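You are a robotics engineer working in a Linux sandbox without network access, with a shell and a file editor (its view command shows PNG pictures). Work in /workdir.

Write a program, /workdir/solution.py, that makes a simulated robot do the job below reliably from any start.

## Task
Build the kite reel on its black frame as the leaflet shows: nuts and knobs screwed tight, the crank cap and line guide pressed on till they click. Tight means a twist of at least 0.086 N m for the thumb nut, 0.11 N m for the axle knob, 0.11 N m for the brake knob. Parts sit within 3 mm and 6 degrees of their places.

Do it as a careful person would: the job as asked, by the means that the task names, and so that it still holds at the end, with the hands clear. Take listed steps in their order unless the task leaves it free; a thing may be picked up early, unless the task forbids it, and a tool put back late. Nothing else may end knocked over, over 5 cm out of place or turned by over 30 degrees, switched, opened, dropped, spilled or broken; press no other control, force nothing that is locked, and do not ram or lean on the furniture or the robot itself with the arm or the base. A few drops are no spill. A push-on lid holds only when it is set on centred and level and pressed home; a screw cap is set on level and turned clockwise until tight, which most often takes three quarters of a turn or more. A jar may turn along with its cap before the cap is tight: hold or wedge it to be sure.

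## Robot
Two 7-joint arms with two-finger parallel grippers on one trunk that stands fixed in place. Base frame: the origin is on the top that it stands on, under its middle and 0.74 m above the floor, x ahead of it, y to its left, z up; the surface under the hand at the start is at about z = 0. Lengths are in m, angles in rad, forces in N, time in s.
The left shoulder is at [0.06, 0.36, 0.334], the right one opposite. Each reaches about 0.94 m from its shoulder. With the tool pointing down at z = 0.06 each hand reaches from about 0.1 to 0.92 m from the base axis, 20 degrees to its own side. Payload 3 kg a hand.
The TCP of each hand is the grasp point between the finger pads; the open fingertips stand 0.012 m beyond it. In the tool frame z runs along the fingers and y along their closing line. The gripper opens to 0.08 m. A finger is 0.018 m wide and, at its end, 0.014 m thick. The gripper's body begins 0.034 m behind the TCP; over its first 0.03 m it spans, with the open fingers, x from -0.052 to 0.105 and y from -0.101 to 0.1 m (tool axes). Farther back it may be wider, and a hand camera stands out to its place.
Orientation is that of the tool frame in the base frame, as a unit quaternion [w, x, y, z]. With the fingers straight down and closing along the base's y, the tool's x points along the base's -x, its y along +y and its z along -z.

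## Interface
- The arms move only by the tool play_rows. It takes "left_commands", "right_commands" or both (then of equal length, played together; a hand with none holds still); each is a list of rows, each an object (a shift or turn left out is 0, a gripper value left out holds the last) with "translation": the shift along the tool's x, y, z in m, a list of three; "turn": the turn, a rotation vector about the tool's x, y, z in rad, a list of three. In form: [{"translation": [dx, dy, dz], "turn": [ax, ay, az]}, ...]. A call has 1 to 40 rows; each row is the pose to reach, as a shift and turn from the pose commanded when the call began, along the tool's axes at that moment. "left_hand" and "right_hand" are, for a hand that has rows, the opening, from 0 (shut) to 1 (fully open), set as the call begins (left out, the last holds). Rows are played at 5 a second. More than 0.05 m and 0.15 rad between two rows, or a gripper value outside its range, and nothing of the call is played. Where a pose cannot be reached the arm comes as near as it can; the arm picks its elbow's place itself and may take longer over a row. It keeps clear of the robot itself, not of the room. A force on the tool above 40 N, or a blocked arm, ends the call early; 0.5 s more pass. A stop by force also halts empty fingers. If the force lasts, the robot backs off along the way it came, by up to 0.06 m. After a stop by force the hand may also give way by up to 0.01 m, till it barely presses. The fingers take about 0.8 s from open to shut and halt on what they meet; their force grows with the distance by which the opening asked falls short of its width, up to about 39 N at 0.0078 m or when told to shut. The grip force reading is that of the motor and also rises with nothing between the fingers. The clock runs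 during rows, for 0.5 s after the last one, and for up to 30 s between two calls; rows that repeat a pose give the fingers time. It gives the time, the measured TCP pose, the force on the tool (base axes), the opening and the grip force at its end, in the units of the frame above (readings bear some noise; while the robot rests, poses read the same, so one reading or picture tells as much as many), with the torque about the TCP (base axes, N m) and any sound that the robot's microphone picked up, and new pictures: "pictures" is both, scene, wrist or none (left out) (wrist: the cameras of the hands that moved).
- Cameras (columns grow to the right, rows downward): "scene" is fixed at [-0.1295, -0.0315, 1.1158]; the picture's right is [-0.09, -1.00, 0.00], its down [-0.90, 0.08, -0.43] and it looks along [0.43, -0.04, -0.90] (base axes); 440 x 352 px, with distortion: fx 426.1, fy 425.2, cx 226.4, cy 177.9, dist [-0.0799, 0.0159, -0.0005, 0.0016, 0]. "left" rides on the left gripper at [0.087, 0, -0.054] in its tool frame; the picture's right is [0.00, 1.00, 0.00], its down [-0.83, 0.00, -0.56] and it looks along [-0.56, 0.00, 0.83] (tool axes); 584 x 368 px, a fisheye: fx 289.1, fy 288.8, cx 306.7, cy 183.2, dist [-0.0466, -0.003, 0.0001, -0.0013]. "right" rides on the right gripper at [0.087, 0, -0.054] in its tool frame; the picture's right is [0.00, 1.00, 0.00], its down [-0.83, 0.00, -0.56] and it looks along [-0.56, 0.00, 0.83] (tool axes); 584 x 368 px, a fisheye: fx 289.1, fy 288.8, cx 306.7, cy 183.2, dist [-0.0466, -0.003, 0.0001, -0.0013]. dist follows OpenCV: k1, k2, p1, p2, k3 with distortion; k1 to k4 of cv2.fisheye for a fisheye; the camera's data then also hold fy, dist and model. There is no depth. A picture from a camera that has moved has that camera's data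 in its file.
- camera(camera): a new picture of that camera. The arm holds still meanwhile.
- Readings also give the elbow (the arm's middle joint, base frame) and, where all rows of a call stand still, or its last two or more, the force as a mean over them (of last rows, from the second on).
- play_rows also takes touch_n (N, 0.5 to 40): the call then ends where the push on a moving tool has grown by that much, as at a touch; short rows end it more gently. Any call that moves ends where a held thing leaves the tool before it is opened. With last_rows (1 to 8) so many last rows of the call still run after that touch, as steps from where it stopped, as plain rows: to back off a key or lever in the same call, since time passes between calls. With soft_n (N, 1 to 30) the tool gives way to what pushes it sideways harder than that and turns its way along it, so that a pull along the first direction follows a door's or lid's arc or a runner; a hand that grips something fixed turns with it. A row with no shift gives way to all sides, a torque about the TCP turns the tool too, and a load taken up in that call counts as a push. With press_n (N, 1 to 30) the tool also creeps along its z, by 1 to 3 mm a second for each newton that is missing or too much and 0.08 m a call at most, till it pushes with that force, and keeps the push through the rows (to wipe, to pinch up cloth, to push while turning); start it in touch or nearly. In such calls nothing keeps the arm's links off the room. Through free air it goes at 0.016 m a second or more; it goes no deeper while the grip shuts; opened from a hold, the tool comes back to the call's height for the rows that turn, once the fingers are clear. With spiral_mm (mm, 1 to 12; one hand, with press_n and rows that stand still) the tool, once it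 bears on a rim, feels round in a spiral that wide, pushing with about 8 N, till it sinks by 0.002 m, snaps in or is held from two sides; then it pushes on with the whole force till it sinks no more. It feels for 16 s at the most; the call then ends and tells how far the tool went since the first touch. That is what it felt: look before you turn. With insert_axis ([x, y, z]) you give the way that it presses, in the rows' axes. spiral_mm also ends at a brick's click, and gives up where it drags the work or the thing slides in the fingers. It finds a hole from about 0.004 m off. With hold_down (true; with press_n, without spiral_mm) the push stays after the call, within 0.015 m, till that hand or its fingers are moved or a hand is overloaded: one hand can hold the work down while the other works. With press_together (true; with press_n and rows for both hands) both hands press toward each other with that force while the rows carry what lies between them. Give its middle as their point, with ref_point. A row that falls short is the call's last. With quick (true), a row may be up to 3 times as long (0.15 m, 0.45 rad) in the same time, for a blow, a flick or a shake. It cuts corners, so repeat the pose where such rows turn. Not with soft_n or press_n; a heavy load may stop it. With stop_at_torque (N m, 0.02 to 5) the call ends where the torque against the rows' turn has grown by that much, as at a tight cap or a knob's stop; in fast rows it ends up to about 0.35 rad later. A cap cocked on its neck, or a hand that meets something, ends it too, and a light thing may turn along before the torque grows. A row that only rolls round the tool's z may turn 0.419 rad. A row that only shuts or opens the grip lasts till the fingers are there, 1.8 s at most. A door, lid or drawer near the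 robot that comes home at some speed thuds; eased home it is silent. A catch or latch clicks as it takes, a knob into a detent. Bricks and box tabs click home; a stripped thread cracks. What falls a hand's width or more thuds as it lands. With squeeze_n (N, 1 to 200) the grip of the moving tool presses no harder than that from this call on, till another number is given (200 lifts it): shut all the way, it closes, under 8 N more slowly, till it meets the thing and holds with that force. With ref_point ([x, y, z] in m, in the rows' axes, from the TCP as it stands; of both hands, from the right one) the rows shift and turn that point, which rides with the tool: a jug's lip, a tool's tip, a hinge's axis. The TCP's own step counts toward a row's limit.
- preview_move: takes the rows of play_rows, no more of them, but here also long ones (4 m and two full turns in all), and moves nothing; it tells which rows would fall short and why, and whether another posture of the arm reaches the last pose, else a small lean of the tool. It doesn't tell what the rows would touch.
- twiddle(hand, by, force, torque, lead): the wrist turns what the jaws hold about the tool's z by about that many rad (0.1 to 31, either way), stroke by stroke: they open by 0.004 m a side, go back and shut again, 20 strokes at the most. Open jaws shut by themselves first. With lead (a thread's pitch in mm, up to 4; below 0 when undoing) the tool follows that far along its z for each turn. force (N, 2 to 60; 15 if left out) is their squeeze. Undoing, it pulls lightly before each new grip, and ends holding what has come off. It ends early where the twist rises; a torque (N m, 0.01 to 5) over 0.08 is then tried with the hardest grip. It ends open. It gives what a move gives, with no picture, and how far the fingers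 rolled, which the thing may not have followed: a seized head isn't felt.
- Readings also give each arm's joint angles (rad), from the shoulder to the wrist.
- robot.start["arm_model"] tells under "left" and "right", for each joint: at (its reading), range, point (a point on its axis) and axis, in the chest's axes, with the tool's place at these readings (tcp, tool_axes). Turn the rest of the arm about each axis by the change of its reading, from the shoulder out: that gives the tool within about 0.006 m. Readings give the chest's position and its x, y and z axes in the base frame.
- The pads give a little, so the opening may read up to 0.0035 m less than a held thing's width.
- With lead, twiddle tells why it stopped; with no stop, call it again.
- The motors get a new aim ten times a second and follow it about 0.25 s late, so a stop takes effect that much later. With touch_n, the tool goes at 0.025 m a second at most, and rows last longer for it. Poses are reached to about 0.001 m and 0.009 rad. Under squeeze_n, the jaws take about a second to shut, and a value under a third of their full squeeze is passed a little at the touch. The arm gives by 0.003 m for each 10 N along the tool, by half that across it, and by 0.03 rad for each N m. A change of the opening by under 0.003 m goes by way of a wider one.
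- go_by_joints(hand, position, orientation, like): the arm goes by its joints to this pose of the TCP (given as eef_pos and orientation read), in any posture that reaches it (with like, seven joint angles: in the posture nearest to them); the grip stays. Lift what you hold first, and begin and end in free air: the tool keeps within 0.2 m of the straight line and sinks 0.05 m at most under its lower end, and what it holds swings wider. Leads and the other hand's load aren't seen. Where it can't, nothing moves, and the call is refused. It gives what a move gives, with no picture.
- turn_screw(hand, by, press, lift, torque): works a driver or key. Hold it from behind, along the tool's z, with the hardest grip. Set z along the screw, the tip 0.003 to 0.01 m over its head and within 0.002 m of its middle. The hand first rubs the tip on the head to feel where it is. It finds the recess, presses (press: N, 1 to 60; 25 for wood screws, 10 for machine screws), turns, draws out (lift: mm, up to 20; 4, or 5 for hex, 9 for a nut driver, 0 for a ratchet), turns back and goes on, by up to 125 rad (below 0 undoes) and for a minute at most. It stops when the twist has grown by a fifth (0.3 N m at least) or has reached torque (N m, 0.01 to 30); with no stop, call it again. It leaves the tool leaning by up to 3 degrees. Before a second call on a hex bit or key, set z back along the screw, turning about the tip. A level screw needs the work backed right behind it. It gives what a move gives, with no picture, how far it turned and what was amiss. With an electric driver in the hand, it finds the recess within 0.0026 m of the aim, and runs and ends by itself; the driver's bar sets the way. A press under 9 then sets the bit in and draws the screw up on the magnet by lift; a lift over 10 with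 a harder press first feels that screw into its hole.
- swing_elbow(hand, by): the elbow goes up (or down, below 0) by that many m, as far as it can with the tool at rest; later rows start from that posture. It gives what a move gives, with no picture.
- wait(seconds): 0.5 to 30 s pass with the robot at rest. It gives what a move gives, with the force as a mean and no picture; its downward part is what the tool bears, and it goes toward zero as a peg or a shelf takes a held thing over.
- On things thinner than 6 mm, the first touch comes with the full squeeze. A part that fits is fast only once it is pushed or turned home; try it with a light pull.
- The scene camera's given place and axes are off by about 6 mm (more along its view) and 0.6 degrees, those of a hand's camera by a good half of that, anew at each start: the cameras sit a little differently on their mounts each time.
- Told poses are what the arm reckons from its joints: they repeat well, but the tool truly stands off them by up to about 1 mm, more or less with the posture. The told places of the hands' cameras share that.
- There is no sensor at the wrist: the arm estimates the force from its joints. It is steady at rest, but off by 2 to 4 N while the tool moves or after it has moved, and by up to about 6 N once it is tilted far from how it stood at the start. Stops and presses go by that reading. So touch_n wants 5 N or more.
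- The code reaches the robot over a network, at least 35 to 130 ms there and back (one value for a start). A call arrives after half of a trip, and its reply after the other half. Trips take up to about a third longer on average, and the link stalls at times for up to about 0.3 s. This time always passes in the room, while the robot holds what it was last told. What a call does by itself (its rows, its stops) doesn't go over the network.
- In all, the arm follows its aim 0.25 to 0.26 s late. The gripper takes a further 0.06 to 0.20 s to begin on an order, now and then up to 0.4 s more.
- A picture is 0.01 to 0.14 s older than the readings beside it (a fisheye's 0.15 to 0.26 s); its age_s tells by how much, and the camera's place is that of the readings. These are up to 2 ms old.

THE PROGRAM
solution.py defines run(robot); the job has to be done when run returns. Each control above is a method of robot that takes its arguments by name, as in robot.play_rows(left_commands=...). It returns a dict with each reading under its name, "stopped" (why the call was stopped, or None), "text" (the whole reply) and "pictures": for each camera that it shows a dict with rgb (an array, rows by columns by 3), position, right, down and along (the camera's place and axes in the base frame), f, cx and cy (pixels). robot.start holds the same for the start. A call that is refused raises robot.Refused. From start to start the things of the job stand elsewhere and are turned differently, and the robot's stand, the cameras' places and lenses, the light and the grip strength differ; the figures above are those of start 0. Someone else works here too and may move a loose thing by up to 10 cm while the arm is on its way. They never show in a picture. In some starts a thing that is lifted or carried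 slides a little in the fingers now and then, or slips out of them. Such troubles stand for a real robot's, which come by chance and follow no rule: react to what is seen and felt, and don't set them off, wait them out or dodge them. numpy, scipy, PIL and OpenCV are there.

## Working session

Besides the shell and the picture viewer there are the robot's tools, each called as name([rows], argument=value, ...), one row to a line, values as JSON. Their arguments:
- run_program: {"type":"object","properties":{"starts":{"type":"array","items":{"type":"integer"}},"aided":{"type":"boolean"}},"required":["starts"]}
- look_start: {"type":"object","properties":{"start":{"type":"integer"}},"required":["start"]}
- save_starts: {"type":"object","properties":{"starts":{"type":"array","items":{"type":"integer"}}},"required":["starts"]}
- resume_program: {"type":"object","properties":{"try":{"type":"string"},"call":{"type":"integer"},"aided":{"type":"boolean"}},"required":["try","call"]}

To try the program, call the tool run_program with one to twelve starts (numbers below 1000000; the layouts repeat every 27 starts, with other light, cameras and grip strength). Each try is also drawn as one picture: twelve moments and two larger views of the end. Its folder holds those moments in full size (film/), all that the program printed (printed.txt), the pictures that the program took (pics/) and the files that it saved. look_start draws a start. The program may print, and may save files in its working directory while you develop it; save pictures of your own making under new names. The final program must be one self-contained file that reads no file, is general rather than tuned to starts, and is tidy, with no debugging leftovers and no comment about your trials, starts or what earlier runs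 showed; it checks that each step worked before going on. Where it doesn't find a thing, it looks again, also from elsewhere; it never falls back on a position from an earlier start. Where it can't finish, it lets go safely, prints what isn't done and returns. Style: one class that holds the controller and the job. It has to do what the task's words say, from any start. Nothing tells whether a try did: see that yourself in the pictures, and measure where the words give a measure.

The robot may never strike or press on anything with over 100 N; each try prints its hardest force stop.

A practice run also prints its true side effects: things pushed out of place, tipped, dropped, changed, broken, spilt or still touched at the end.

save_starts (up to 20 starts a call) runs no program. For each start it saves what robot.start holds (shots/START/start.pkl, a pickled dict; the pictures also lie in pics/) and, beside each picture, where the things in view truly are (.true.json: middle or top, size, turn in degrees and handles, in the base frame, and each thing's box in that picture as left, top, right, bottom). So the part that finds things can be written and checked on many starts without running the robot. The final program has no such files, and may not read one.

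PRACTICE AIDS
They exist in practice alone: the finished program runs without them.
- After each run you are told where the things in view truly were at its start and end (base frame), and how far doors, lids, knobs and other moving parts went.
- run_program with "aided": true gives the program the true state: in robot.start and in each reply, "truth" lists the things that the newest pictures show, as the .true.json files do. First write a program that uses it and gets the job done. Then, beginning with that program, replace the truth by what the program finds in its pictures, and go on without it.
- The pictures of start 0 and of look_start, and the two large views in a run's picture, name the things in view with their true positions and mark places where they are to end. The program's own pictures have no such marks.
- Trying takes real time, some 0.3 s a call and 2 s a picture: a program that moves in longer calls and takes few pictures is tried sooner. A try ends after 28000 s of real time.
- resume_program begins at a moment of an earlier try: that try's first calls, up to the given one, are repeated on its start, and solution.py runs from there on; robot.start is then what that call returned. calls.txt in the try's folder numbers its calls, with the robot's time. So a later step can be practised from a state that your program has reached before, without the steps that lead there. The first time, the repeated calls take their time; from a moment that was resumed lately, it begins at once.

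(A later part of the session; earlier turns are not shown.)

```bash
cd /workdir && ls -la . src tools runs | head -100
```

```text
.:
total 48
drwxr-xr-x  9 agent agent 4096 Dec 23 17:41 .
drwxr-xr-x 22 root  root  4096 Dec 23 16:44 ..
drwxr-xr-x  2 agent agent 4096 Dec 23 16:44 pics
drwxr-xr-x 10 agent agent 4096 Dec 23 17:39 runs
drwxr-xr-x 42 agent agent 4096 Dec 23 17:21 shots
-rw-r--r--  1 agent agent 7562 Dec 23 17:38 solution.py
drwxr-xr-x  2 agent agent 4096 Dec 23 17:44 src
drwxr-xr-x  3 agent agent 4096 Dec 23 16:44 start0
drwxr-xr-x  2 agent agent 4096 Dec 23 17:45 tools
drwxr-xr-x  2 agent agent 4096 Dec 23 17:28 view

runs:
total 40
drwxr-xr-x 10 agent agent 4096 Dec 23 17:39 .
drwxr-xr-x  9 agent agent 4096 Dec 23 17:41 ..
drwxr-xr-x  3 agent agent 4096 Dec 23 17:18 002_start1
drwxr-xr-x  4 agent agent 4096 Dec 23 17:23 004_start0
drwxr-xr-x  4 agent agent 4096 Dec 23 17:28 005_start0
drwxr-xr-x  4 agent agent 4096 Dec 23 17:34 006_start0
drwxr-xr-x  4 agent agent 4096 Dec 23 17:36 007_start0
drwxr-xr-x  4 agent agent 4096 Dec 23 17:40 008_start0
drwxr-xr-x  4 agent agent 4096 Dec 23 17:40 008_start13
drwxr-xr-x  4 agent agent 4096 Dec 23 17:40 008_start18

src:
total 36
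drwxr-xr-x 2 agent agent 4096 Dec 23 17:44 .
drwxr-xr-x 9 agent agent 4096 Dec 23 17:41 ..
-rw-r--r-- 1 agent agent  549 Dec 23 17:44 a_head.py
-rw-r--r-- 1 agent agent 1802 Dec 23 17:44 b_shapes.py
-rw-r--r-- 1 agent agent 5012 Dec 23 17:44 d_geom.py
-rw-r--r-- 1 agent agent 8800 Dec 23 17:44 v_vision.py

tools:
total 48
drwxr-xr-x 2 agent agent 4096 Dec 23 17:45 .
drwxr-xr-x 9 agent agent 4096 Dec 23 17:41 ..
-rw-r--r-- 1 agent agent 1868 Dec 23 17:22 base.py
-rw-r--r-- 1 agent agent 1341 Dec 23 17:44 caltest.py
-rw-r--r-- 1 agent agent 1643 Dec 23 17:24 cam.py
-rw-r--r-- 1 agent agent 1710 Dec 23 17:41 colstat.py
-rw-r--r-- 1 agent agent 3641 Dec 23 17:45 dims.py
-rw-r--r-- 1 agent agent 3510 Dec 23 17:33 kin.py
-rw-r--r-- 1 agent agent  547 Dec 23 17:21 mont.py
-rw-r--r-- 1 agent agent 1228 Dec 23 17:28 side.py
-rw-r--r-- 1 agent agent 1307 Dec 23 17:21 truth.py
-rw-r--r-- 1 agent agent 1118 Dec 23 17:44 vt.py
```

```bash
cd /workdir && for f in src/*.py; do echo "=== $f"; cat $f; done
```

```text
=== src/a_head.py
"""Builds the kite reel on its frame with two arms, guided by the two hand cameras.

The hands survey the table, calibrate their cameras on the frame and then fit the parts in the
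leaflet's order. Every part is found again just before it is gripped, measured in the fingers,
and checked by touch and by sight once it is in place. Lengths are in m and angles in rad.
"""
from types import SimpleNamespace

import cv2
import numpy as np
from scipy.spatial.transform import Rotation

SIDE = {"left": 1.0, "right": -1.0}
UP = np.array([0.0, 0.0, 1.0])

=== src/b_shapes.py
# Shapes are lists of upright solids (x, y, a, b, bottom, top), given in mm: a box with half
# sides a and b, or a cylinder of radius a where b is 0. A negative a marks an opening or a
# ring on a top face.
STUD_RADIUS, CRANK_RADIUS = 0.041, 0.058
STUD_ANGLES = np.radians([60.0, 180.0, 300.0])
STUDS = [(1000 * STUD_RADIUS * np.cos(a), 1000 * STUD_RADIUS * np.sin(a)) for a in STUD_ANGLES]
SHAPES = {name: np.array(solids) / 1000 for name, solids in {
    "jig": [(0, -46.5, 31, 169, 0, 6), (0, 110.5, 12.5, 4, 6, 16)]
    + [(x, y, 3.5, 0, 6, 7.2) for x in (-24, 24) for y in (-208, 115)]
    + [(x, y, 4, 16, 6, 16) for x in (-18.5, 18.5) for y in (-76, 82)],
    "bar": [(0, -47, 14, 153, 6, 20), (0, -148, 12, 52, 6, 31)],
    "axle": [(0, 0, 4, 0, 20, 78), (0, 0, 2.8, 0, 78, 90)],
    "brake post": [(0, -85, 8, 0, 20, 66), (0, -85, 2.8, 0, 66, 78)],
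    "socket": [(0, 92, 10, 8, 20, 30), (0, 92, -6.3, -4.3, 29, 29)],
    "spacer": [(0, 0, 11, 0, 0, 10), (0, 0, -4.5, 0, 10, 10)],
    "bearing": [(0, 0, 11, 0, 0, 7), (0, 0, -8.7, 0, 7, 7), (0, 0, -7.1, 0, 7, 7)],
    "studded flange": [(0, 0, 70, 0, 0, 4), (0, 0, 17, 0, 4, 20), (0, 0, -11.5, 0, 20, 20)]
    + [(x, y, 2.5, 0, 4, 44) for x, y in STUDS],
    "spool": [(0, 0, 58, 0, 0, 26), (0, 0, -45, 0, 26, 26)],
    "crank flange": [(0, 0, 70, 0, 0, 4), (0, 0, 17, 0, 4, 16), (0, 0, -11.5, 0, 16, 16),
                     (1000 * CRANK_RADIUS, 0, 3, 0, 4, 46)]
    + [(x, y, -3, 0, 4, 4) for x, y in STUDS],
    "thumb nut": [(0, 0, 9.5, 0, 0, 17)],
    "axle knob": [(0, 0, 15, 0, 0, 20)],
    "crank grip": [(0, 0, 10, 0, 0, 34), (0, 0, -3.8, 0, 34, 34)],
    "crank cap": [(0, 0, 8, 0, 0, 12)],
    "brake knob": [(0, 0, 20, 0, 0, 3), (0, 0, 13, 0, 3, 22)],
    "line guide": [(0, 0, 11, 6, 10, 40), (0, 0, 6, 4, 0, 10)],
}.items()}

=== src/d_geom.py

def rot(axis, angle):
    """Rotation matrices about the x (0), y (1) or z (2) axis."""
    angle = np.asarray(angle, float)
    i, j = (axis + 1) % 3, (axis + 2) % 3
    matrix = np.zeros(angle.shape + (3, 3))
    matrix[..., axis, axis] = 1
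    matrix[..., i, i] = matrix[..., j, j] = np.cos(angle)
    matrix[..., j, i], matrix[..., i, j] = np.sin(angle), -np.sin(angle)
    return matrix


def wrap(angle, period=2 * np.pi):
    return (angle + period / 2) % period - period / 2


def heading(yaw):
    return np.array([np.cos(yaw), np.sin(yaw), 0.0])


def tool_axes(yaw, lean=0.0):
    """The tool pointing down with its camera looking along yaw; lean swings the tips that way."""
    return rot(2, yaw) @ rot(1, -lean) @ np.diag([-1.0, 1.0, -1.0])


def make_pose(position, yaw=0.0):
    """A pose is (x, y, z, yaw, tilt about x, tilt about y)."""
    return np.r_[position, yaw, 0.0, 0.0]


def pose_axes(pose):
    return rot(0, pose[..., 4]) @ rot(1, pose[..., 5]) @ rot(2, pose[..., 3])


def pose_grid(pose, shift, step, turn=0.0, turn_step=1.0):
    """Poses on a grid round this one, which is the middle entry."""
    shifts = np.arange(-round(shift / step), round(shift / step) + 1) * step
    turns = np.arange(-round(turn / turn_step), round(turn / turn_step) + 1) * turn_step
    grid = np.meshgrid(shifts, shifts, 0.0, turns, 0.0, 0.0, indexing="ij")
    return pose + np.stack(grid, -1).reshape(-1, 6)


def grown(solids, margin):
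    solids = solids[solids[:, 2] > 0]
    return solids + margin * np.c_[np.zeros((len(solids), 2)), np.ones(len(solids)),
                                   solids[:, 3] > 0, -np.ones(len(solids)), np.ones(len(solids))]


def moved(solids, x=0.0, y=0.0, z=0.0):
    return solids + [x, y, 0, 0, z, z]


def hand_solids(opening):
    """The gripper as boxes in the tool's frame: fingertips, finger roots, body, fitting, camera."""
    gap = opening / 2
    fingers = [(0, side * (gap + middle), width, thickness, back, front) for side in (-1, 1)
               for middle, width, thickness, back, front in
               ((0.007, 0.009, 0.007, -0.012, 0.012), (0.014, 0.0105, 0.012, -0.034, -0.012))]
    return np.array(fingers + [(0, 0, 0.024, 0.1, -0.1, -0.034), (0, 0, 0.033, 0.103, -0.1, -0.05),
                               (-0.04, 0, 0.012, 0.018, -0.085, -0.046),
                               (0.087, 0, 0.018, 0.014, -0.075, -0.036)])


def edges_of(solids, eye):
    """Points and tangents along the solids' rims and along their sides as seen from the eye."""
    points, tangents = [], []

    def line(start, end):
        start, end = np.array(start), np.array(end)
        count = int(np.clip(np.linalg.norm(end - start) / 0.00151, 2, 30))
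        points.append(start + (np.arange(count)[:, None] + 0.5) / count * (end - start))
        tangents.append(np.tile((end - start) / np.linalg.norm(end - start), (count, 1)))

    for x, y, a, b, bottom, top in solids:
        levels = (top, bottom) if a > 0 else (top,)
        a, b = abs(a), abs(b)
        if b:
            corners = [(x - a, y - b), (x + a, y - b), (x + a, y + b), (x - a, y + b)]
            for k, corner in enumerate(corners):
                for z in levels:
                    line((*corners[k - 1], z), (*corner, z))
                if top > bottom:
                    line((*corner, bottom), (*corner, top))
            continue
        angles = np.linspace(0, 2 * np.pi, int(np.clip(a / 0.000191, 12, 120)), endpoint=False)
        for z in levels:
            points.append(np.c_[x + a * np.cos(angles), y + a * np.sin(angles), 0 * angles + z])
            tangents.append(np.c_[-np.sin(angles), np.cos(angles), 0 * angles])
        if top > bottom:
            towards = np.arctan2(eye[1] - y, eye[0] - x)
            half = np.arccos(min(1.0, a / (np.hypot(eye[0] - x, eye[1] - y) + 1e-9)))
            for angle in (towards - half, towards + half):
                flank = x + a * np.cos(angle), y + a * np.sin(angle)
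                line((*flank, bottom), (*flank, top))
    return np.vstack(points), np.vstack(tangents)


def hidden(points, eye, solids):
    """Which points have one of the solids between them and the eye."""
    x, y, a, b, bottom, top = grown(solids, -0.0002).T
    start = points[..., None, :] - np.c_[x, y, (bottom + top) / 2]
    way = (eye - points)[..., None, :] + 1e-12
    half = np.c_[a, np.where(b > 0, b, a), (top - bottom) / 2]
    first, second = (-half - start) / way, (half - start) / way
    enter, leave = np.minimum(first, second).max(-1), np.maximum(first, second).min(-1)
    length = (way[..., :2] ** 2).sum(-1)
    nearest = -(start[..., :2] * way[..., :2]).sum(-1) / length
    miss = ((start[..., :2] + nearest[..., None] * way[..., :2]) ** 2).sum(-1)
    chord = np.sqrt(np.maximum(a * a - miss, 0) / length)
    enter = np.where(b > 0, enter, np.maximum(enter, nearest - chord))
    leave = np.where(b > 0, leave, np.minimum(leave, nearest + chord))
    return (np.maximum(enter, 0) < np.minimum(leave, 1)).any(-1)

=== src/v_vision.py
    # ---------------------------------------------------------------- cameras

    def make_view(self, hand, reply):
        """Bundles a hand camera's picture with its lens, its told place and the tool's pose."""
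        picture = reply["pictures"][hand]
        axes = np.array([picture["right"], picture["down"], picture["along"]], float).T
        axes = Rotation.from_matrix(axes).as_matrix()
        return SimpleNamespace(
            hand=hand, axes=axes, place=np.array(picture["position"], float),
            focus=np.array([picture["f"], picture["fy"]]),
            middle=np.array([picture["cx"], picture["cy"]]), dist=np.array(picture["dist"]),
            image=cv2.GaussianBlur(picture["rgb"].astype(np.float32), (0, 0), 0.6),
            tcp=np.array(reply[hand + "_eef_pos"]), tool=axes @ CAMERA_AXES.T,
            opening=reply[hand + "_grip_width"], held=self.held[hand], colours=None)

    def eye(self, view, mount=None):
        """The camera's true place and axes: the told ones, corrected by the calibration."""
        mount = self.mount[view.hand] if mount is None else mount
        return (view.place + view.axes @ mount[:3],
                view.axes @ Rotation.from_rotvec(mount[3:]).as_matrix())

    def project(self, view, points, mount=None):
        place, axes = self.eye(view, mount)
        local = (points - place) @ axes
        across = np.hypot(local[..., 0], local[..., 1]) + 1e-12
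        angle = np.arctan2(across, local[..., 2])
        bent = angle * np.polyval(np.r_[view.dist[::-1], 1.0], np.minimum(angle, 1.4) ** 2)
        return local[..., :2] * (bent / across)[..., None] * view.focus + view.middle

    def on_plane(self, view, pixels, height):
        """Where the rays of these pixels meet the level plane at that height."""
        flat = (np.asarray(pixels, float) - view.middle) / view.focus
        bent = np.linalg.norm(flat, axis=-1) + 1e-12
        angle = bent
        for _ in range(8):
            angle = bent / np.polyval(np.r_[view.dist[::-1], 1.0], angle ** 2)
        place, axes = self.eye(view)
        rays = np.concatenate([flat * (np.sin(angle) / bent)[..., None],
                               np.cos(angle)[..., None]], -1) @ axes.T
        return place + rays * ((height - place[2]) / np.minimum(rays[..., 2], -1e-3))[..., None]

    def in_sight(self, view, points, past_load=True):
        """Which points lie in the picture, hidden neither by the hand nor by what it holds."""
        pixels = self.project(view, points)
        rows, columns = view.image.shape[:2]
        seen = ((pixels > 3) & (pixels < [columns - 4, rows - 4])).all(-1)
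        seen &= np.linalg.norm((pixels - view.middle) / view.focus, axis=-1) < LENS_CIRCLE
        place = self.eye(view)[0]
        gripper = hand_solids(view.opening)[:-1] + [0, 0, 0.001, 0.001, 0, 0.001]
        seen &= ~hidden((points - view.tcp) @ view.tool, (place - view.tcp) @ view.tool, gripper)
        if view.held and past_load:
            origin, axes = view.tcp + view.tool @ view.held.offset, view.tool @ view.held.axes
            seen &= ~hidden((points - origin) @ axes, (place - origin) @ axes,
                            grown(SHAPES[view.held.part.kind], 0.002))
        return seen

    # ---------------------------------------------------------------- fitting shapes to edges

    def outline(self, view, solids, pose, cover=(), past_load=True):
        """The points and tangents of the solids' edges that this view can see."""
        axes = pose_axes(pose)
        place = (self.eye(view)[0] - pose[:3]) @ axes
        points, tangents = edges_of(solids, place)
        seen = ~hidden(points, place, np.vstack([solids, *cover]))
        seen &= self.in_sight(view, pose[:3] + points @ axes.T, past_load)
        return points[seen], tangents[seen]

    def profiles(self, view, points, tangents, poses, steps):
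        """Edge strength across each outline point, at these steps in pixels, for each pose."""
        axes = np.swapaxes(pose_axes(poses), -1, -2)
        world = poses[..., None, :3] + points @ axes
        pixels = self.project(view, world)
        along = self.project(view, world + 1e-4 * tangents @ axes) - pixels
        normals = along[..., ::-1] * [1, -1] / (np.linalg.norm(along, axis=-1)[..., None] + 1e-12)
        spots = (pixels[..., None, :] + normals[..., None, :] * steps[:, None]).astype(np.float32)
        spots = spots.reshape((len(poses), -1, 2) if poses.ndim > 1 else (-1, len(steps), 2))
        colours = cv2.remap(view.image, spots, None, cv2.INTER_CUBIC, None, cv2.BORDER_REPLICATE)
        colours = colours.reshape(pixels.shape[:-1] + (len(steps), 3))
        change = (colours[..., 2:, :] - colours[..., :-2, :]) / (steps[2] - steps[0])
        grey = change.mean(-1)
        strength = np.sqrt(grey ** 2 + 2 * ((change - grey[..., None]) ** 2).sum(-1))
        return pixels, normals, strength / (colours.mean((-1, -2))[..., None] + 40)

    def best_pose(self, view, solids, poses, cover=(), past_load=True):
        """Of several poses, the one whose outline lies best on the picture's edges."""
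        middle = poses[len(poses) // 2]
        points, tangents = self.outline(view, solids, middle, cover, past_load)
        if len(points) < 8:
            return middle, 0.0
        thin = slice(None, None, 1 + len(points) // 250)
        strength = self.profiles(view, points[thin], tangents[thin], poses,
                                 np.array([-1.0, 0.0, 1.0]))[2][..., 0]
        scores = (strength / (strength + 0.06)).mean(-1)
        return poses[scores.argmax()], scores.max()

    def match(self, view, solids, pose, reach, cover=(), past_load=True):
        """Pairs each outline point with the strongest edge within reach pixels of it."""
        points, tangents = self.outline(view, solids, pose, cover, past_load)
        if len(points) < 4:
            return None
        steps = np.arange(-reach - 1, reach + 1.01, 0.5)
        pixels, normals, strength = self.profiles(view, points, tangents, pose, steps)
        before, here, after = strength[:, :-2], strength[:, 1:-1], strength[:, 2:]
        steps = steps[2:-2]
        peaks = here * (here >= before) * (here > after)
        rows = np.arange(len(points))
        best = rows, (peaks * np.exp(-0.5 * (steps / reach) ** 2)).argmax(1)
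        curve = np.minimum(before[best] - 2 * here[best] + after[best], -1e-9)
        shift = steps[best[1]] + 0.25 * np.clip((before[best] - after[best]) / curve, -1, 1)
        return SimpleNamespace(view=view, points=points, normals=normals,
                               pixels=pixels + normals * shift[:, None],
                               weights=peaks[best] ** 2 / (peaks[best] ** 2 + 0.04 ** 2))

    def solve(self, matches, pose, prior, spread, scale, mount_spread=(0.0,) * 6):
        """Robust least squares for a pose, and for the camera's mount where that is left free.

        Returns the pose, the mount and the share of the outline that lies on an edge.
        """
        hand = matches[0].view.hand
        state, prior = np.r_[pose, self.mount[hand]], np.r_[prior, np.zeros(6)]
        spread = np.r_[spread, mount_spread]
        free = np.flatnonzero(spread)
        strengths = np.concatenate([m.weights for m in matches])

        def misses(x):
            axes = pose_axes(x[:6])
            return np.concatenate([
                ((self.project(m.view, x[:3] + m.points @ axes.T,
                               x[6:] if m.view.hand == hand else None) - m.pixels)
                 * m.normals).sum(1) for m in matches])

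        miss = misses(state)
        slopes = np.array([(misses(state + 1e-5 * np.eye(12)[k]) - miss) / 1e-5 for k in free]).T
        for softness in (3.0, 1.5, 1.0, 1.0):
            weights = EDGE_TRUST * strengths / (1 + (miss / (scale * softness)) ** 2) ** 2
            stiffness = slopes.T @ (slopes * weights[:, None]) + np.diag(spread[free] ** -2.0)
            pull = slopes.T @ (weights * miss) + (state - prior)[free] / spread[free] ** 2
            state[free] -= np.linalg.solve(stiffness, pull)
            miss = misses(state)
        return state[:6], state[6:], float(np.mean(strengths * (np.abs(miss) < 0.9)))

    def fit(self, views, solids, pose, spread, cover=(), reach=3.0, past_load=True):
        """Refines the pose of the solids on the edges in these views; also gives the fit's worth."""
        prior, worth = pose.copy(), 0.0
        for reach, scale in ((reach, reach / 2), (2.0, 0.9), (1.5, 0.6)):
            matches = [m for view in views
                       if (m := self.match(view, solids, pose, reach, cover, past_load))]
            if not matches:
                return prior, 0.0
            pose, _, worth = self.solve(matches, pose, prior, spread, scale)
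        return pose, worth
```

```bash
cd /workdir && for f in tools/base.py tools/kin.py tools/vt.py tools/caltest.py tools/dims.py tools/truth.py tools/cam.py; do echo "=== $f"; cat $f; done
```

```text
=== tools/base.py
import numpy as np, cv2, pickle
from scipy.spatial.transform import Rotation as Rot
def quat(q): return Rot.from_quat([q[1],q[2],q[3],q[0]]).as_matrix()
def toq(R):
    q=Rot.from_matrix(R).as_quat(); return [float(q[3]),float(q[0]),float(q[1]),float(q[2])]
DOWN=np.diag([-1.,1,-1])
def Rz(a): return Rot.from_rotvec([0,0,a]).as_matrix()
def Ry(a): return Rot.from_rotvec([0,a,0]).as_matrix()
def Rx(a): return Rot.from_rotvec([a,0,0]).as_matrix()
CAM=np.array([0.087,0,-0.054])
class B:
    def __init__(s,robot):
        s.r=robot; s.last=robot.start; s.n=0
    def pose(s,h): return np.array(s.last[h+'_eef_pos']),quat(s.last[h+'_orientation'])
    def call(s,name,**k):
        r=getattr(s.r,name)(**k)
        if 'left_eef_pos' in r: s.last=r
        return r
    def rows(s,h,p,R,step=0.04,ang=0.13):
        p0,R0=s.pose(h)
        d=R0.T@(np.array(p)-p0); w=Rot.from_matrix(R0.T@R).as_rotvec()
        n=int(max(1,np.ceil(np.linalg.norm(d)/step),np.ceil(np.linalg.norm(w)/ang)))
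        return [{'translation':(d*k/n).tolist(),'turn':(w*k/n).tolist()} for k in range(1,n+1)]
    def move(s,h,p,R,step=0.04,hand=None,hold=1,**k):
        rows=s.rows(h,p,R,step); rows+= [rows[-1]]*hold
        if hand is not None: k[h+'_hand']=hand
        r=s.call('play_rows',**{h+'_commands':rows[:40]},**k)
        q,Q=s.pose(h)
        print(h,'->',np.round(p,4),'err',np.round(q-p,4),np.round(Rot.from_matrix(Q@R.T).as_rotvec(),3),r['stopped'],r[h+'_ft_force'],r[h+'_grip_width'],'t',r['time'])
        return r
    def look(s,h,name):
        r=s.call('camera',camera=h); p=r['pictures'][h]
        pickle.dump((p,s.pose(h) if h!='scene' else None,r.get('truth')),open(name+'.pkl','wb'))
        cv2.imwrite(name+'.png',p['rgb'][::-1,::-1,::-1] if h!='scene' else p['rgb'][:,:,::-1])
        return p
    def camto(s,h,c,R,**k): return s.move(h,np.array(c)-R@CAM,R,**k)
=== tools/kin.py
import numpy as np
SIDE={'left':1.0,'right':-1.0}
LIM=np.array([[-2.86234, 2.86234], [-1.72788, 1.72788], [-2.86234, 2.86234], [0.10472, 3.03687], [-2.86234, 2.86234], [-0.57596, 3.12414], [-3.64774, 2.07694]])
def rot(axis, angle):
    angle=np.asarray(angle,float); i,j=(axis+1)%3,(axis+2)%3
    m=np.zeros(angle.shape+(3,3)); m[...,axis,axis]=1
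    m[...,i,i]=m[...,j,j]=np.cos(angle); m[...,j,i]=np.sin(angle); m[...,i,j]=-np.sin(angle)
    return m
OFF=np.array([[0,0,0],[0,0,0],[0,0,.316],[.0825,0,0],[-.0825,0,.384],[0,0,0],[-.088,0,0]])
def fk(h,q):
    q=np.asarray(q,float); s=-SIDE[h]
    p=np.broadcast_to([.06,.36*SIDE[h],.334],q.shape[:-1]+(3,)); R=np.eye(3); F=[]
    for k in range(7):
        p=p+R@OFF[k]; R=R@(rot(1,q[...,k]) if k%2 else rot(2,s*q[...,k])); F.append((p,R))
    F[6]=(p+R[...,2]*.207,R)
    return F
def ik(h,p,R,q7=None):
    s=-SIDE[h]
    if q7 is None: q7=np.arange(LIM[6,0],LIM[6,1],.06)
    q7=np.repeat(q7,4); a=np.tile([1,1,-1,-1],len(q7)//4); b=np.tile([1,-1,1,-1],len(q7)//4)
    R6=R@rot(2,-s*q7); v=np.array([.06,.36*SIDE[h],.334])-(p-.207*R[:,2]+.088*R6[...,0])
    l1,l2=np.hypot(.316,.0825),np.hypot(.384,.0825)
    with np.errstate(invalid='ignore'):
        q4=np.arccos(((v*v).sum(1)-l1*l1-l2*l2)/(2*l1*l2))+np.arctan2(.0825,.316)+np.arctan2(.0825,.384)
        v4=-rot(1,-q4)@(OFF[2]+OFF[3])-OFF[4]; v6=np.einsum('nij,ni->nj',R6,v)
        q6=a*np.arccos(v4[:,2]/np.hypot(v6[:,0],v6[:,2]))-np.arctan2(v6[:,0],v6[:,2])
    q6=(q6+1.8)%(2*np.pi)-1.8
    v5=np.einsum('nij,nj->ni',rot(1,q6),v6)
    t5=np.arctan2(v4[:,1],v4[:,0])-np.arctan2(v5[:,1],v5[:,0]); t5=(t5+np.pi)%(2*np.pi)-np.pi
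    R3=R6@rot(1,-q6)@rot(2,-t5)@rot(1,-q4)
    q=np.stack([s*np.arctan2(b*R3[:,1,2],b*R3[:,0,2]),b*np.arccos(np.clip(R3[:,2,2],-1,1)),s*np.arctan2(b*R3[:,2,1],-b*R3[:,2,0]),q4,s*t5,q6,q7],1)
    return q[np.all((q>LIM[:,0])&(q<LIM[:,1]),1)]
BALLS=[(1,[[0,.055,0,.065],[0,-.055,0,.065],[0,0,.09,.062],[0,0,.16,.06],[0,0,.23,.06]]),
 (3,[[0,.055,0,.058],[0,-.055,0,.058]]),
 (4,[[0,0,-.31,.06],[0,0,-.25,.06],[0,.03,-.2,.055],[0,.075,-.15,.035],[0,.08,-.1,.035],[0,.08,-.05,.04],[0,.065,0,.055]]),
 (5,[[0,0,0,.05]]),
 (6,[[0,0,-.25,.048],[0,0,-.2,.048],[0,0,-.14,.048],[0,.06,-.125,.03],[0,-.06,-.125,.03],[0,-.07,-.065,.036],[0,-.035,-.067,.038],[-.012,0,-.067,.042],[0,.035,-.067,.038],[0,.07,-.065,.036],[.087,0,-.056,.021],[.055,0,-.075,.012],[0,.03,-.01,.024],[0,-.03,-.01,.024]])]
RAD=np.concatenate([np.array(b)[:,3] for _,b in BALLS])
def balls(h,q):
    F=fk(h,q); return np.concatenate([F[k][0][...,None,:]+np.array(b)[:,:3]@np.swapaxes(F[k][1],-1,-2) for k,b in BALLS],-2)
BODY=np.array([[x,y*s+dy,z,r] for s in (1,-1) for y in (.36,) for x,dy,z,r in [(.06,0,.03,.075),(.06,0,.09,.07),(.06,0,.15,.062),(.06,0,.21,.062),(.06,0,.27,.065),(-.02,.035,.02,.065),(-.02,-.035,.02,.065),(-.02,0,.07,.065)]]+[[0,0,.03,.055],[0,0,.08,.055],[.04,0,.11,.035]]+[[-.02-.05*z,0,z,.03] for z in np.arange(.15,1,.05)])
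def gap(c,r,O): return (np.linalg.norm(c[...,:,None,:]-O[...,None,:,:3],axis=-1)-r[:,None]-O[...,None,:,3]).min((-1,-2))
def clear(h,q,qo):
    c=balls(h,q); o='left' if h=='right' else 'right'
    O=np.vstack([BODY,np.c_[balls(o,qo),RAD]]); own=np.concatenate([c,np.broadcast_to(RAD[:,None],c.shape[:-1]+(1,))],-1)
    return np.stack([gap(c[...,5:,:],RAD[5:],O),gap(c[...,14:,:],RAD[14:],own[...,:5,:]),gap(c[...,20:,:],RAD[20:],own[...,5:13,:]),(c[...,:27,2]-RAD[:27]).min(-1)],-1)
def pose(yaw,lean=0): return rot(2,yaw)@rot(1,-lean)@np.diag([-1.,1,-1])
=== tools/vt.py
# offline vision harness
import pickle,glob,sys,cv2,numpy as np
np.set_printoptions(precision=2,suppress=True,linewidth=170)
S=lambda n:open('/workdir/src/'+n+'.py').read()
exec(S('a_head')+S('b_shapes')+S('d_geom')+'''
CAMERA_AXES = rot(1, -0.5982) @ rot(2, np.pi / 2)
LENS_CIRCLE=1.0
EDGE_TRUST=1.0
class V:
    def __init__(self): self.mount={h:np.zeros(6) for h in SIDE}; self.held={h:None for h in SIDE}
'''+S('v_vision'))
def loadv(b,f,h):
    p,pose,truth=pickle.load(open(f,'rb'))
    v=b.make_view(h,{'pictures':{h:p},h+'_eef_pos':pose[0],h+'_grip_width':.08}); v.truth=truth; v.R=pose[1]; return v
def draw(b,v,solids,pose,cover=(),k=3,crop=True,past_load=True):
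    P,T=b.outline(v,solids,pose,cover,past_load); uv=b.project(v,pose[:3]+P@pose_axes(pose).T)
    im=cv2.resize(np.clip(v.image,0,255).astype(np.uint8)[:,:,::-1],None,fx=k,fy=k,interpolation=cv2.INTER_CUBIC)
    q=((uv+.5)*k-.5).round().astype(int)
    for x,y in q: im[y:y+1+(k>3),x:x+1+(k>3)]=(0,255,0)
    if crop and len(q):
        a=np.maximum(q.min(0)-12*k,0); c=q.max(0)+12*k; im=im[a[1]:c[1],a[0]:c[0]]
    return im[::-1,::-1].copy()
=== tools/caltest.py
from vt import *
import time
def calib(b,h,views,pose,solids,cover,tilt=.002):
    b.mount[h]=np.zeros(6); M=[]
    for v in views:
        p,s=b.best_pose(v,solids,pose_grid(pose,.014,.001),cover)
        p,w=b.fit([v],solids,p,[.01,.01,.004,.02,.01,.01],cover,4.)
        M.append(b.match(v,solids,p,1.5,cover))
    sp=[.02,.02,.0005,.05,tilt,tilt]; ms=[.005]*3+[.01]*3; prior=pose.copy()
    for sc in (8,3,1): pose,b.mount[h],w=b.solve(M,pose,prior,sp,sc,ms)
    for k in range(3):
        M=[b.match(v,solids,pose,1.5,cover) for v in views]
        pose,b.mount[h],w=b.solve(M,pose,prior,sp,.6,ms)
    return pose,w
if __name__=='__main__':
  solids=np.vstack([SHAPES[k] for k in('jig','axle','brake post','socket')]); cover=[SHAPES['bar']]
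  for st,A in ((0,(.335,-.06)),(13,(.335,-.16)),(18,(.235,-.01))):
    for h in SIDE:
        b=V(); views=[loadv(b,f'/workdir/runs/008_start{st}/cal_{h}_{i}.pkl',h) for i in range(10)]
        t=time.time(); pose,w=calib(b,h,views,make_pose([*A,0]),solids,cover)
        print(st,h,(pose-make_pose([*A,0]))*1000,b.mount[h]*1000,round(w,2),round(time.time()-t,1),Rot if 0 else '',Rotation.from_matrix(views[0].tool.T@views[0].R).as_rotvec()*1000)
        if st==18 and h=='left': cv2.imwrite('/workdir/view/m.png',np.vstack([draw(b,views[i],solids,pose,cover,3,False)[300:1000] for i in (1,)]))
=== tools/dims.py
from vt import *
from scipy.spatial import cKDTree
def fitdims(build,D,groups,cover=(),iters=8,reach0=3.,dsig=2.,verbose=True):
    """groups: list of dict(b,views,pose,spread,mspread)"""
    names=list(D); d0=np.array([D[n] for n in names],float); d=d0.copy()
    for g in groups: g.setdefault('prior',g['pose'].copy())
    for it in range(iters):
        reach=max(1.5,reach0*.75**it); sc=reach/2.5
        mk=lambda dd:np.array(build(SimpleNamespace(**dict(zip(names,dd)))))/1000
        solids=mk(d); N=len(d)+12*len(groups); H=np.zeros((N,N)); G=np.zeros(N); inl=[]
        for gi,g in enumerate(groups):
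            b=g['b']; h=g['views'][0].hand; x=np.r_[g['pose'],b.mount[h]]
            idx=np.r_[np.arange(len(d)),len(d)+12*gi+np.arange(12)]
            for v in g['views']:
                m=b.match(v,solids,g['pose'],reach,g.get('cover',cover),g.get('past',True))
                if m is None: continue
                eye=(b.eye(v)[0]-x[:3])@pose_axes(x[:6]); P0,_=edges_of(solids,eye); k=cKDTree(P0).query(m.points)[1]
                f=lambda P,x:((b.project(v,x[:3]+P@pose_axes(x[:6]).T,x[6:])-m.pixels)*m.normals).sum(1)
                r=f(m.points,x); J=[]
                for i in range(len(d)):
                    P=edges_of(mk(d+1e-4*np.eye(len(d))[i]),eye)[0]
                    J.append((f(P[k],x)-r)/1e-4 if len(P)==len(P0) else 0*r)
                J+=[(f(m.points,x+1e-5*np.eye(12)[i])-r)/1e-5 for i in range(12)]
                J=np.array(J).T; w=m.weights/(1+(r/sc)**2)**2
                H[np.ix_(idx,idx)]+=J.T@(J*w[:,None]); G[idx]+=J.T@(w*r); inl.append(np.mean(m.weights*(np.abs(r)<.9)))
            s=np.maximum(np.r_[g['spread'],g['mspread']],1e-8); j=idx[len(d):]
            H[j,j]+=s**-2.; G[j]+=(x-np.r_[g['prior'],np.where(s[6:]<1e-7,x[6:],0)])/s**2
        j=np.arange(len(d)); H[j,j]+=dsig**-2; G[j]+=(d-d0)/dsig**2
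        st=-np.linalg.solve(H,G); d+=st[:len(d)]
        for gi,g in enumerate(groups):
            e=st[len(d)+12*gi:][:12]; g['pose']=g['pose']+e[:6]; h=g['views'][0].hand; g['b'].mount[h]=g['b'].mount[h]+e[6:]
    if verbose: print(round(np.mean(inl),3),{n:round(float(x),2) for n,x in zip(names,d)})
    return dict(zip(names,d)),mk(d)
if __name__=='__main__':
    from caltest import calib
    def build(d):
        return [(0,(d.py1+d.py0)/2,d.px,(d.py1-d.py0)/2,0,d.pz),(0,d.ey,d.ex,d.eh,d.pz,d.bz)]+[(x,y,d.sr,0,d.pz,d.sz) for x in(-d.sx,d.sx) for y in (d.sy0,d.sy1)]+[(x,y,d.bw,d.bl,d.pz,d.bz) for x in(-d.bx,d.bx) for y in (d.by0,d.by1)]+\
         [(0,0,d.ar,0,d.fz,d.az),(0,0,d.tr,0,d.az,d.tz),(0,d.qy,d.qr,0,d.fz,d.qz),(0,d.qy,d.tr,0,d.qz,d.qt),(0,d.gy,d.gx,d.gh,d.fz,d.gz),(0,d.gy,-d.hx,-d.hy,d.hz,d.hz)]
    D=dict(py1=122.5,py0=-215.5,px=31,pz=6,ey=110.5,ex=12.5,eh=4,bz=16,sr=3.5,sz=7.2,sx=24,sy0=-208,sy1=115,bw=4,bl=15,bx=18.5,by0=-76,by1=82,ar=4,fz=20,az=78,tr=2.8,tz=90,qy=-85,qr=8,qz=66,qt=78,gy=92,gx=10,gh=8,gz=30,hx=6.3,hy=4.3,hz=29)
    solids=np.array(build(SimpleNamespace(**D)))/1000; cover=[SHAPES['bar']]; G=[]
    for st,A in ((0,(.335,-.06)),(13,(.335,-.16)),(18,(.235,-.01))):
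      for h in SIDE:
        b=V(); views=[loadv(b,f'/workdir/runs/008_start{st}/cal_{h}_{i}.pkl',h) for i in range(10)]
        pose,w=calib(b,h,views,make_pose([*A,0]),solids,cover)
        G.append(dict(b=b,views=views,pose=pose,prior=make_pose([*A,0]),spread=[.02,.02,.0003,.05,.002,.002],mspread=[.005]*3+[.01]*3))
    D,solids=fitdims(build,D,G,cover,10,3.)
    for g in G: print((g['pose']-g['prior'])*1000,g['b'].mount[g['views'][0].hand]*1000)
    g=G[4]; cv2.imwrite('/workdir/view/m.png',draw(g['b'],g['views'][1],solids,g['pose'],cover,3,False)[400:900])
=== tools/truth.py
import json,glob,numpy as np
def truth(i):
    T=[]
    for c in ('scene','left','right'):
        for t in json.load(open(f'/workdir/shots/{i}/pics/000_{c}.true.json'))['things']:
            if not any(u['name']==t['name'] and u['centre']==t['centre'] for u in T): T.append(t)
    return T
if __name__=='__main__':
    import collections,pickle
    D=collections.defaultdict(list)
    for i in range(40):
        T=truth(i)
        for t in T: D[t['name']].append((i,t['centre'],t['yaw'],t['size'],t['tilt'],[k for k in t if k not in('name','centre','size','yaw','tilt','foot_top_z','box')]))
    for n,L in D.items():
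        c=np.array([l[1] for l in L]); y=np.array([l[2] for l in L])
        print(n,len(L),c.min(0),c.max(0),y.min(),y.max(),set(tuple(l[3]) for l in L),set(l[4] for l in L),set(tuple(l[5]) for l in L))
    for l in D['reel frame']: print(l[:3],end=' ')
    print()
    for l in D['leaflet']: print(l[:3],end=' ')
    print()
    for i in range(40):
        s=pickle.load(open(f'/workdir/shots/{i}/start.pkl','rb'))
        print(i,s['left_eef_pos'],s['right_eef_pos'],s['chest position'],s['pictures']['scene']['position'],s['pictures']['left']['f'],s['pictures']['left']['cx'],s['pictures']['left']['cy'],s['pictures']['right']['f'],s['pictures']['left']['rgb'].shape,len(truth(i)))
=== tools/cam.py
import numpy as np, cv2, pickle, json
from scipy.spatial.transform import Rotation as Rot
class Cam:
    def __init__(s,p):
        s.pos=np.array(p['position'],float); M=np.array([p['right'],p['down'],p['along']],float).T
        u,_,v=np.linalg.svd(M); s.R=u@v
        s.f=np.array([p['f'],p['fy']]); s.c=np.array([p['cx'],p['cy']]); s.k=np.array(p['dist']); s.rgb=p.get('rgb')
    def proj(s,P):
        q=(np.asarray(P,float)-s.pos)@s.R
        r=np.hypot(q[...,0],q[...,1])+1e-12; t=np.arctan2(r,q[...,2]); t2=t*t
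        d=t*(1+t2*(s.k[0]+t2*(s.k[1]+t2*(s.k[2]+t2*s.k[3]))))
        return q[...,:2]*(d/r)[...,None]*s.f+s.c
    def ray(s,uv):
        m=(np.asarray(uv,float)-s.c)/s.f; d=np.linalg.norm(m,axis=-1)+1e-12; t=d.copy()
        for _ in range(12):
            t2=t*t; t=d/(1+t2*(s.k[0]+t2*(s.k[1]+t2*(s.k[2]+t2*s.k[3]))))
        q=np.concatenate([m*(np.sin(t)/d)[...,None],np.cos(t)[...,None]],-1)
        return q@s.R.T
    def plane(s,uv,z):
        r=s.ray(uv); return s.pos+r*((z-s.pos[2])/r[...,2])[...,None]
    def ortho(s,c,half,res,z):
        g=np.arange(-half,half,res)+res/2
        X,Y=np.meshgrid(c[0]-g,c[1]-g,indexing='ij')
        uv=s.proj(np.stack([X,Y,np.full_like(X,z)],-1)).astype(np.float32)
        return cv2.remap(s.rgb,uv[...,0],uv[...,1],cv2.INTER_CUBIC)
def load(f):
    p,pose,truth=pickle.load(open(f,'rb')); c=Cam(p); c.pose=pose; c.truth=truth; return c
def tri(cams,uvs):
    A=np.zeros((3,3)); b=np.zeros(3)
    for c,u in zip(cams,uvs):
        r=c.ray(u); M=np.eye(3)-np.outer(r,r); A+=M; b+=M@c.pos
    P=np.linalg.solve(A,b); return P,[np.round(c.proj(P)-u,1) for c,u in zip(cams,uvs)]
```

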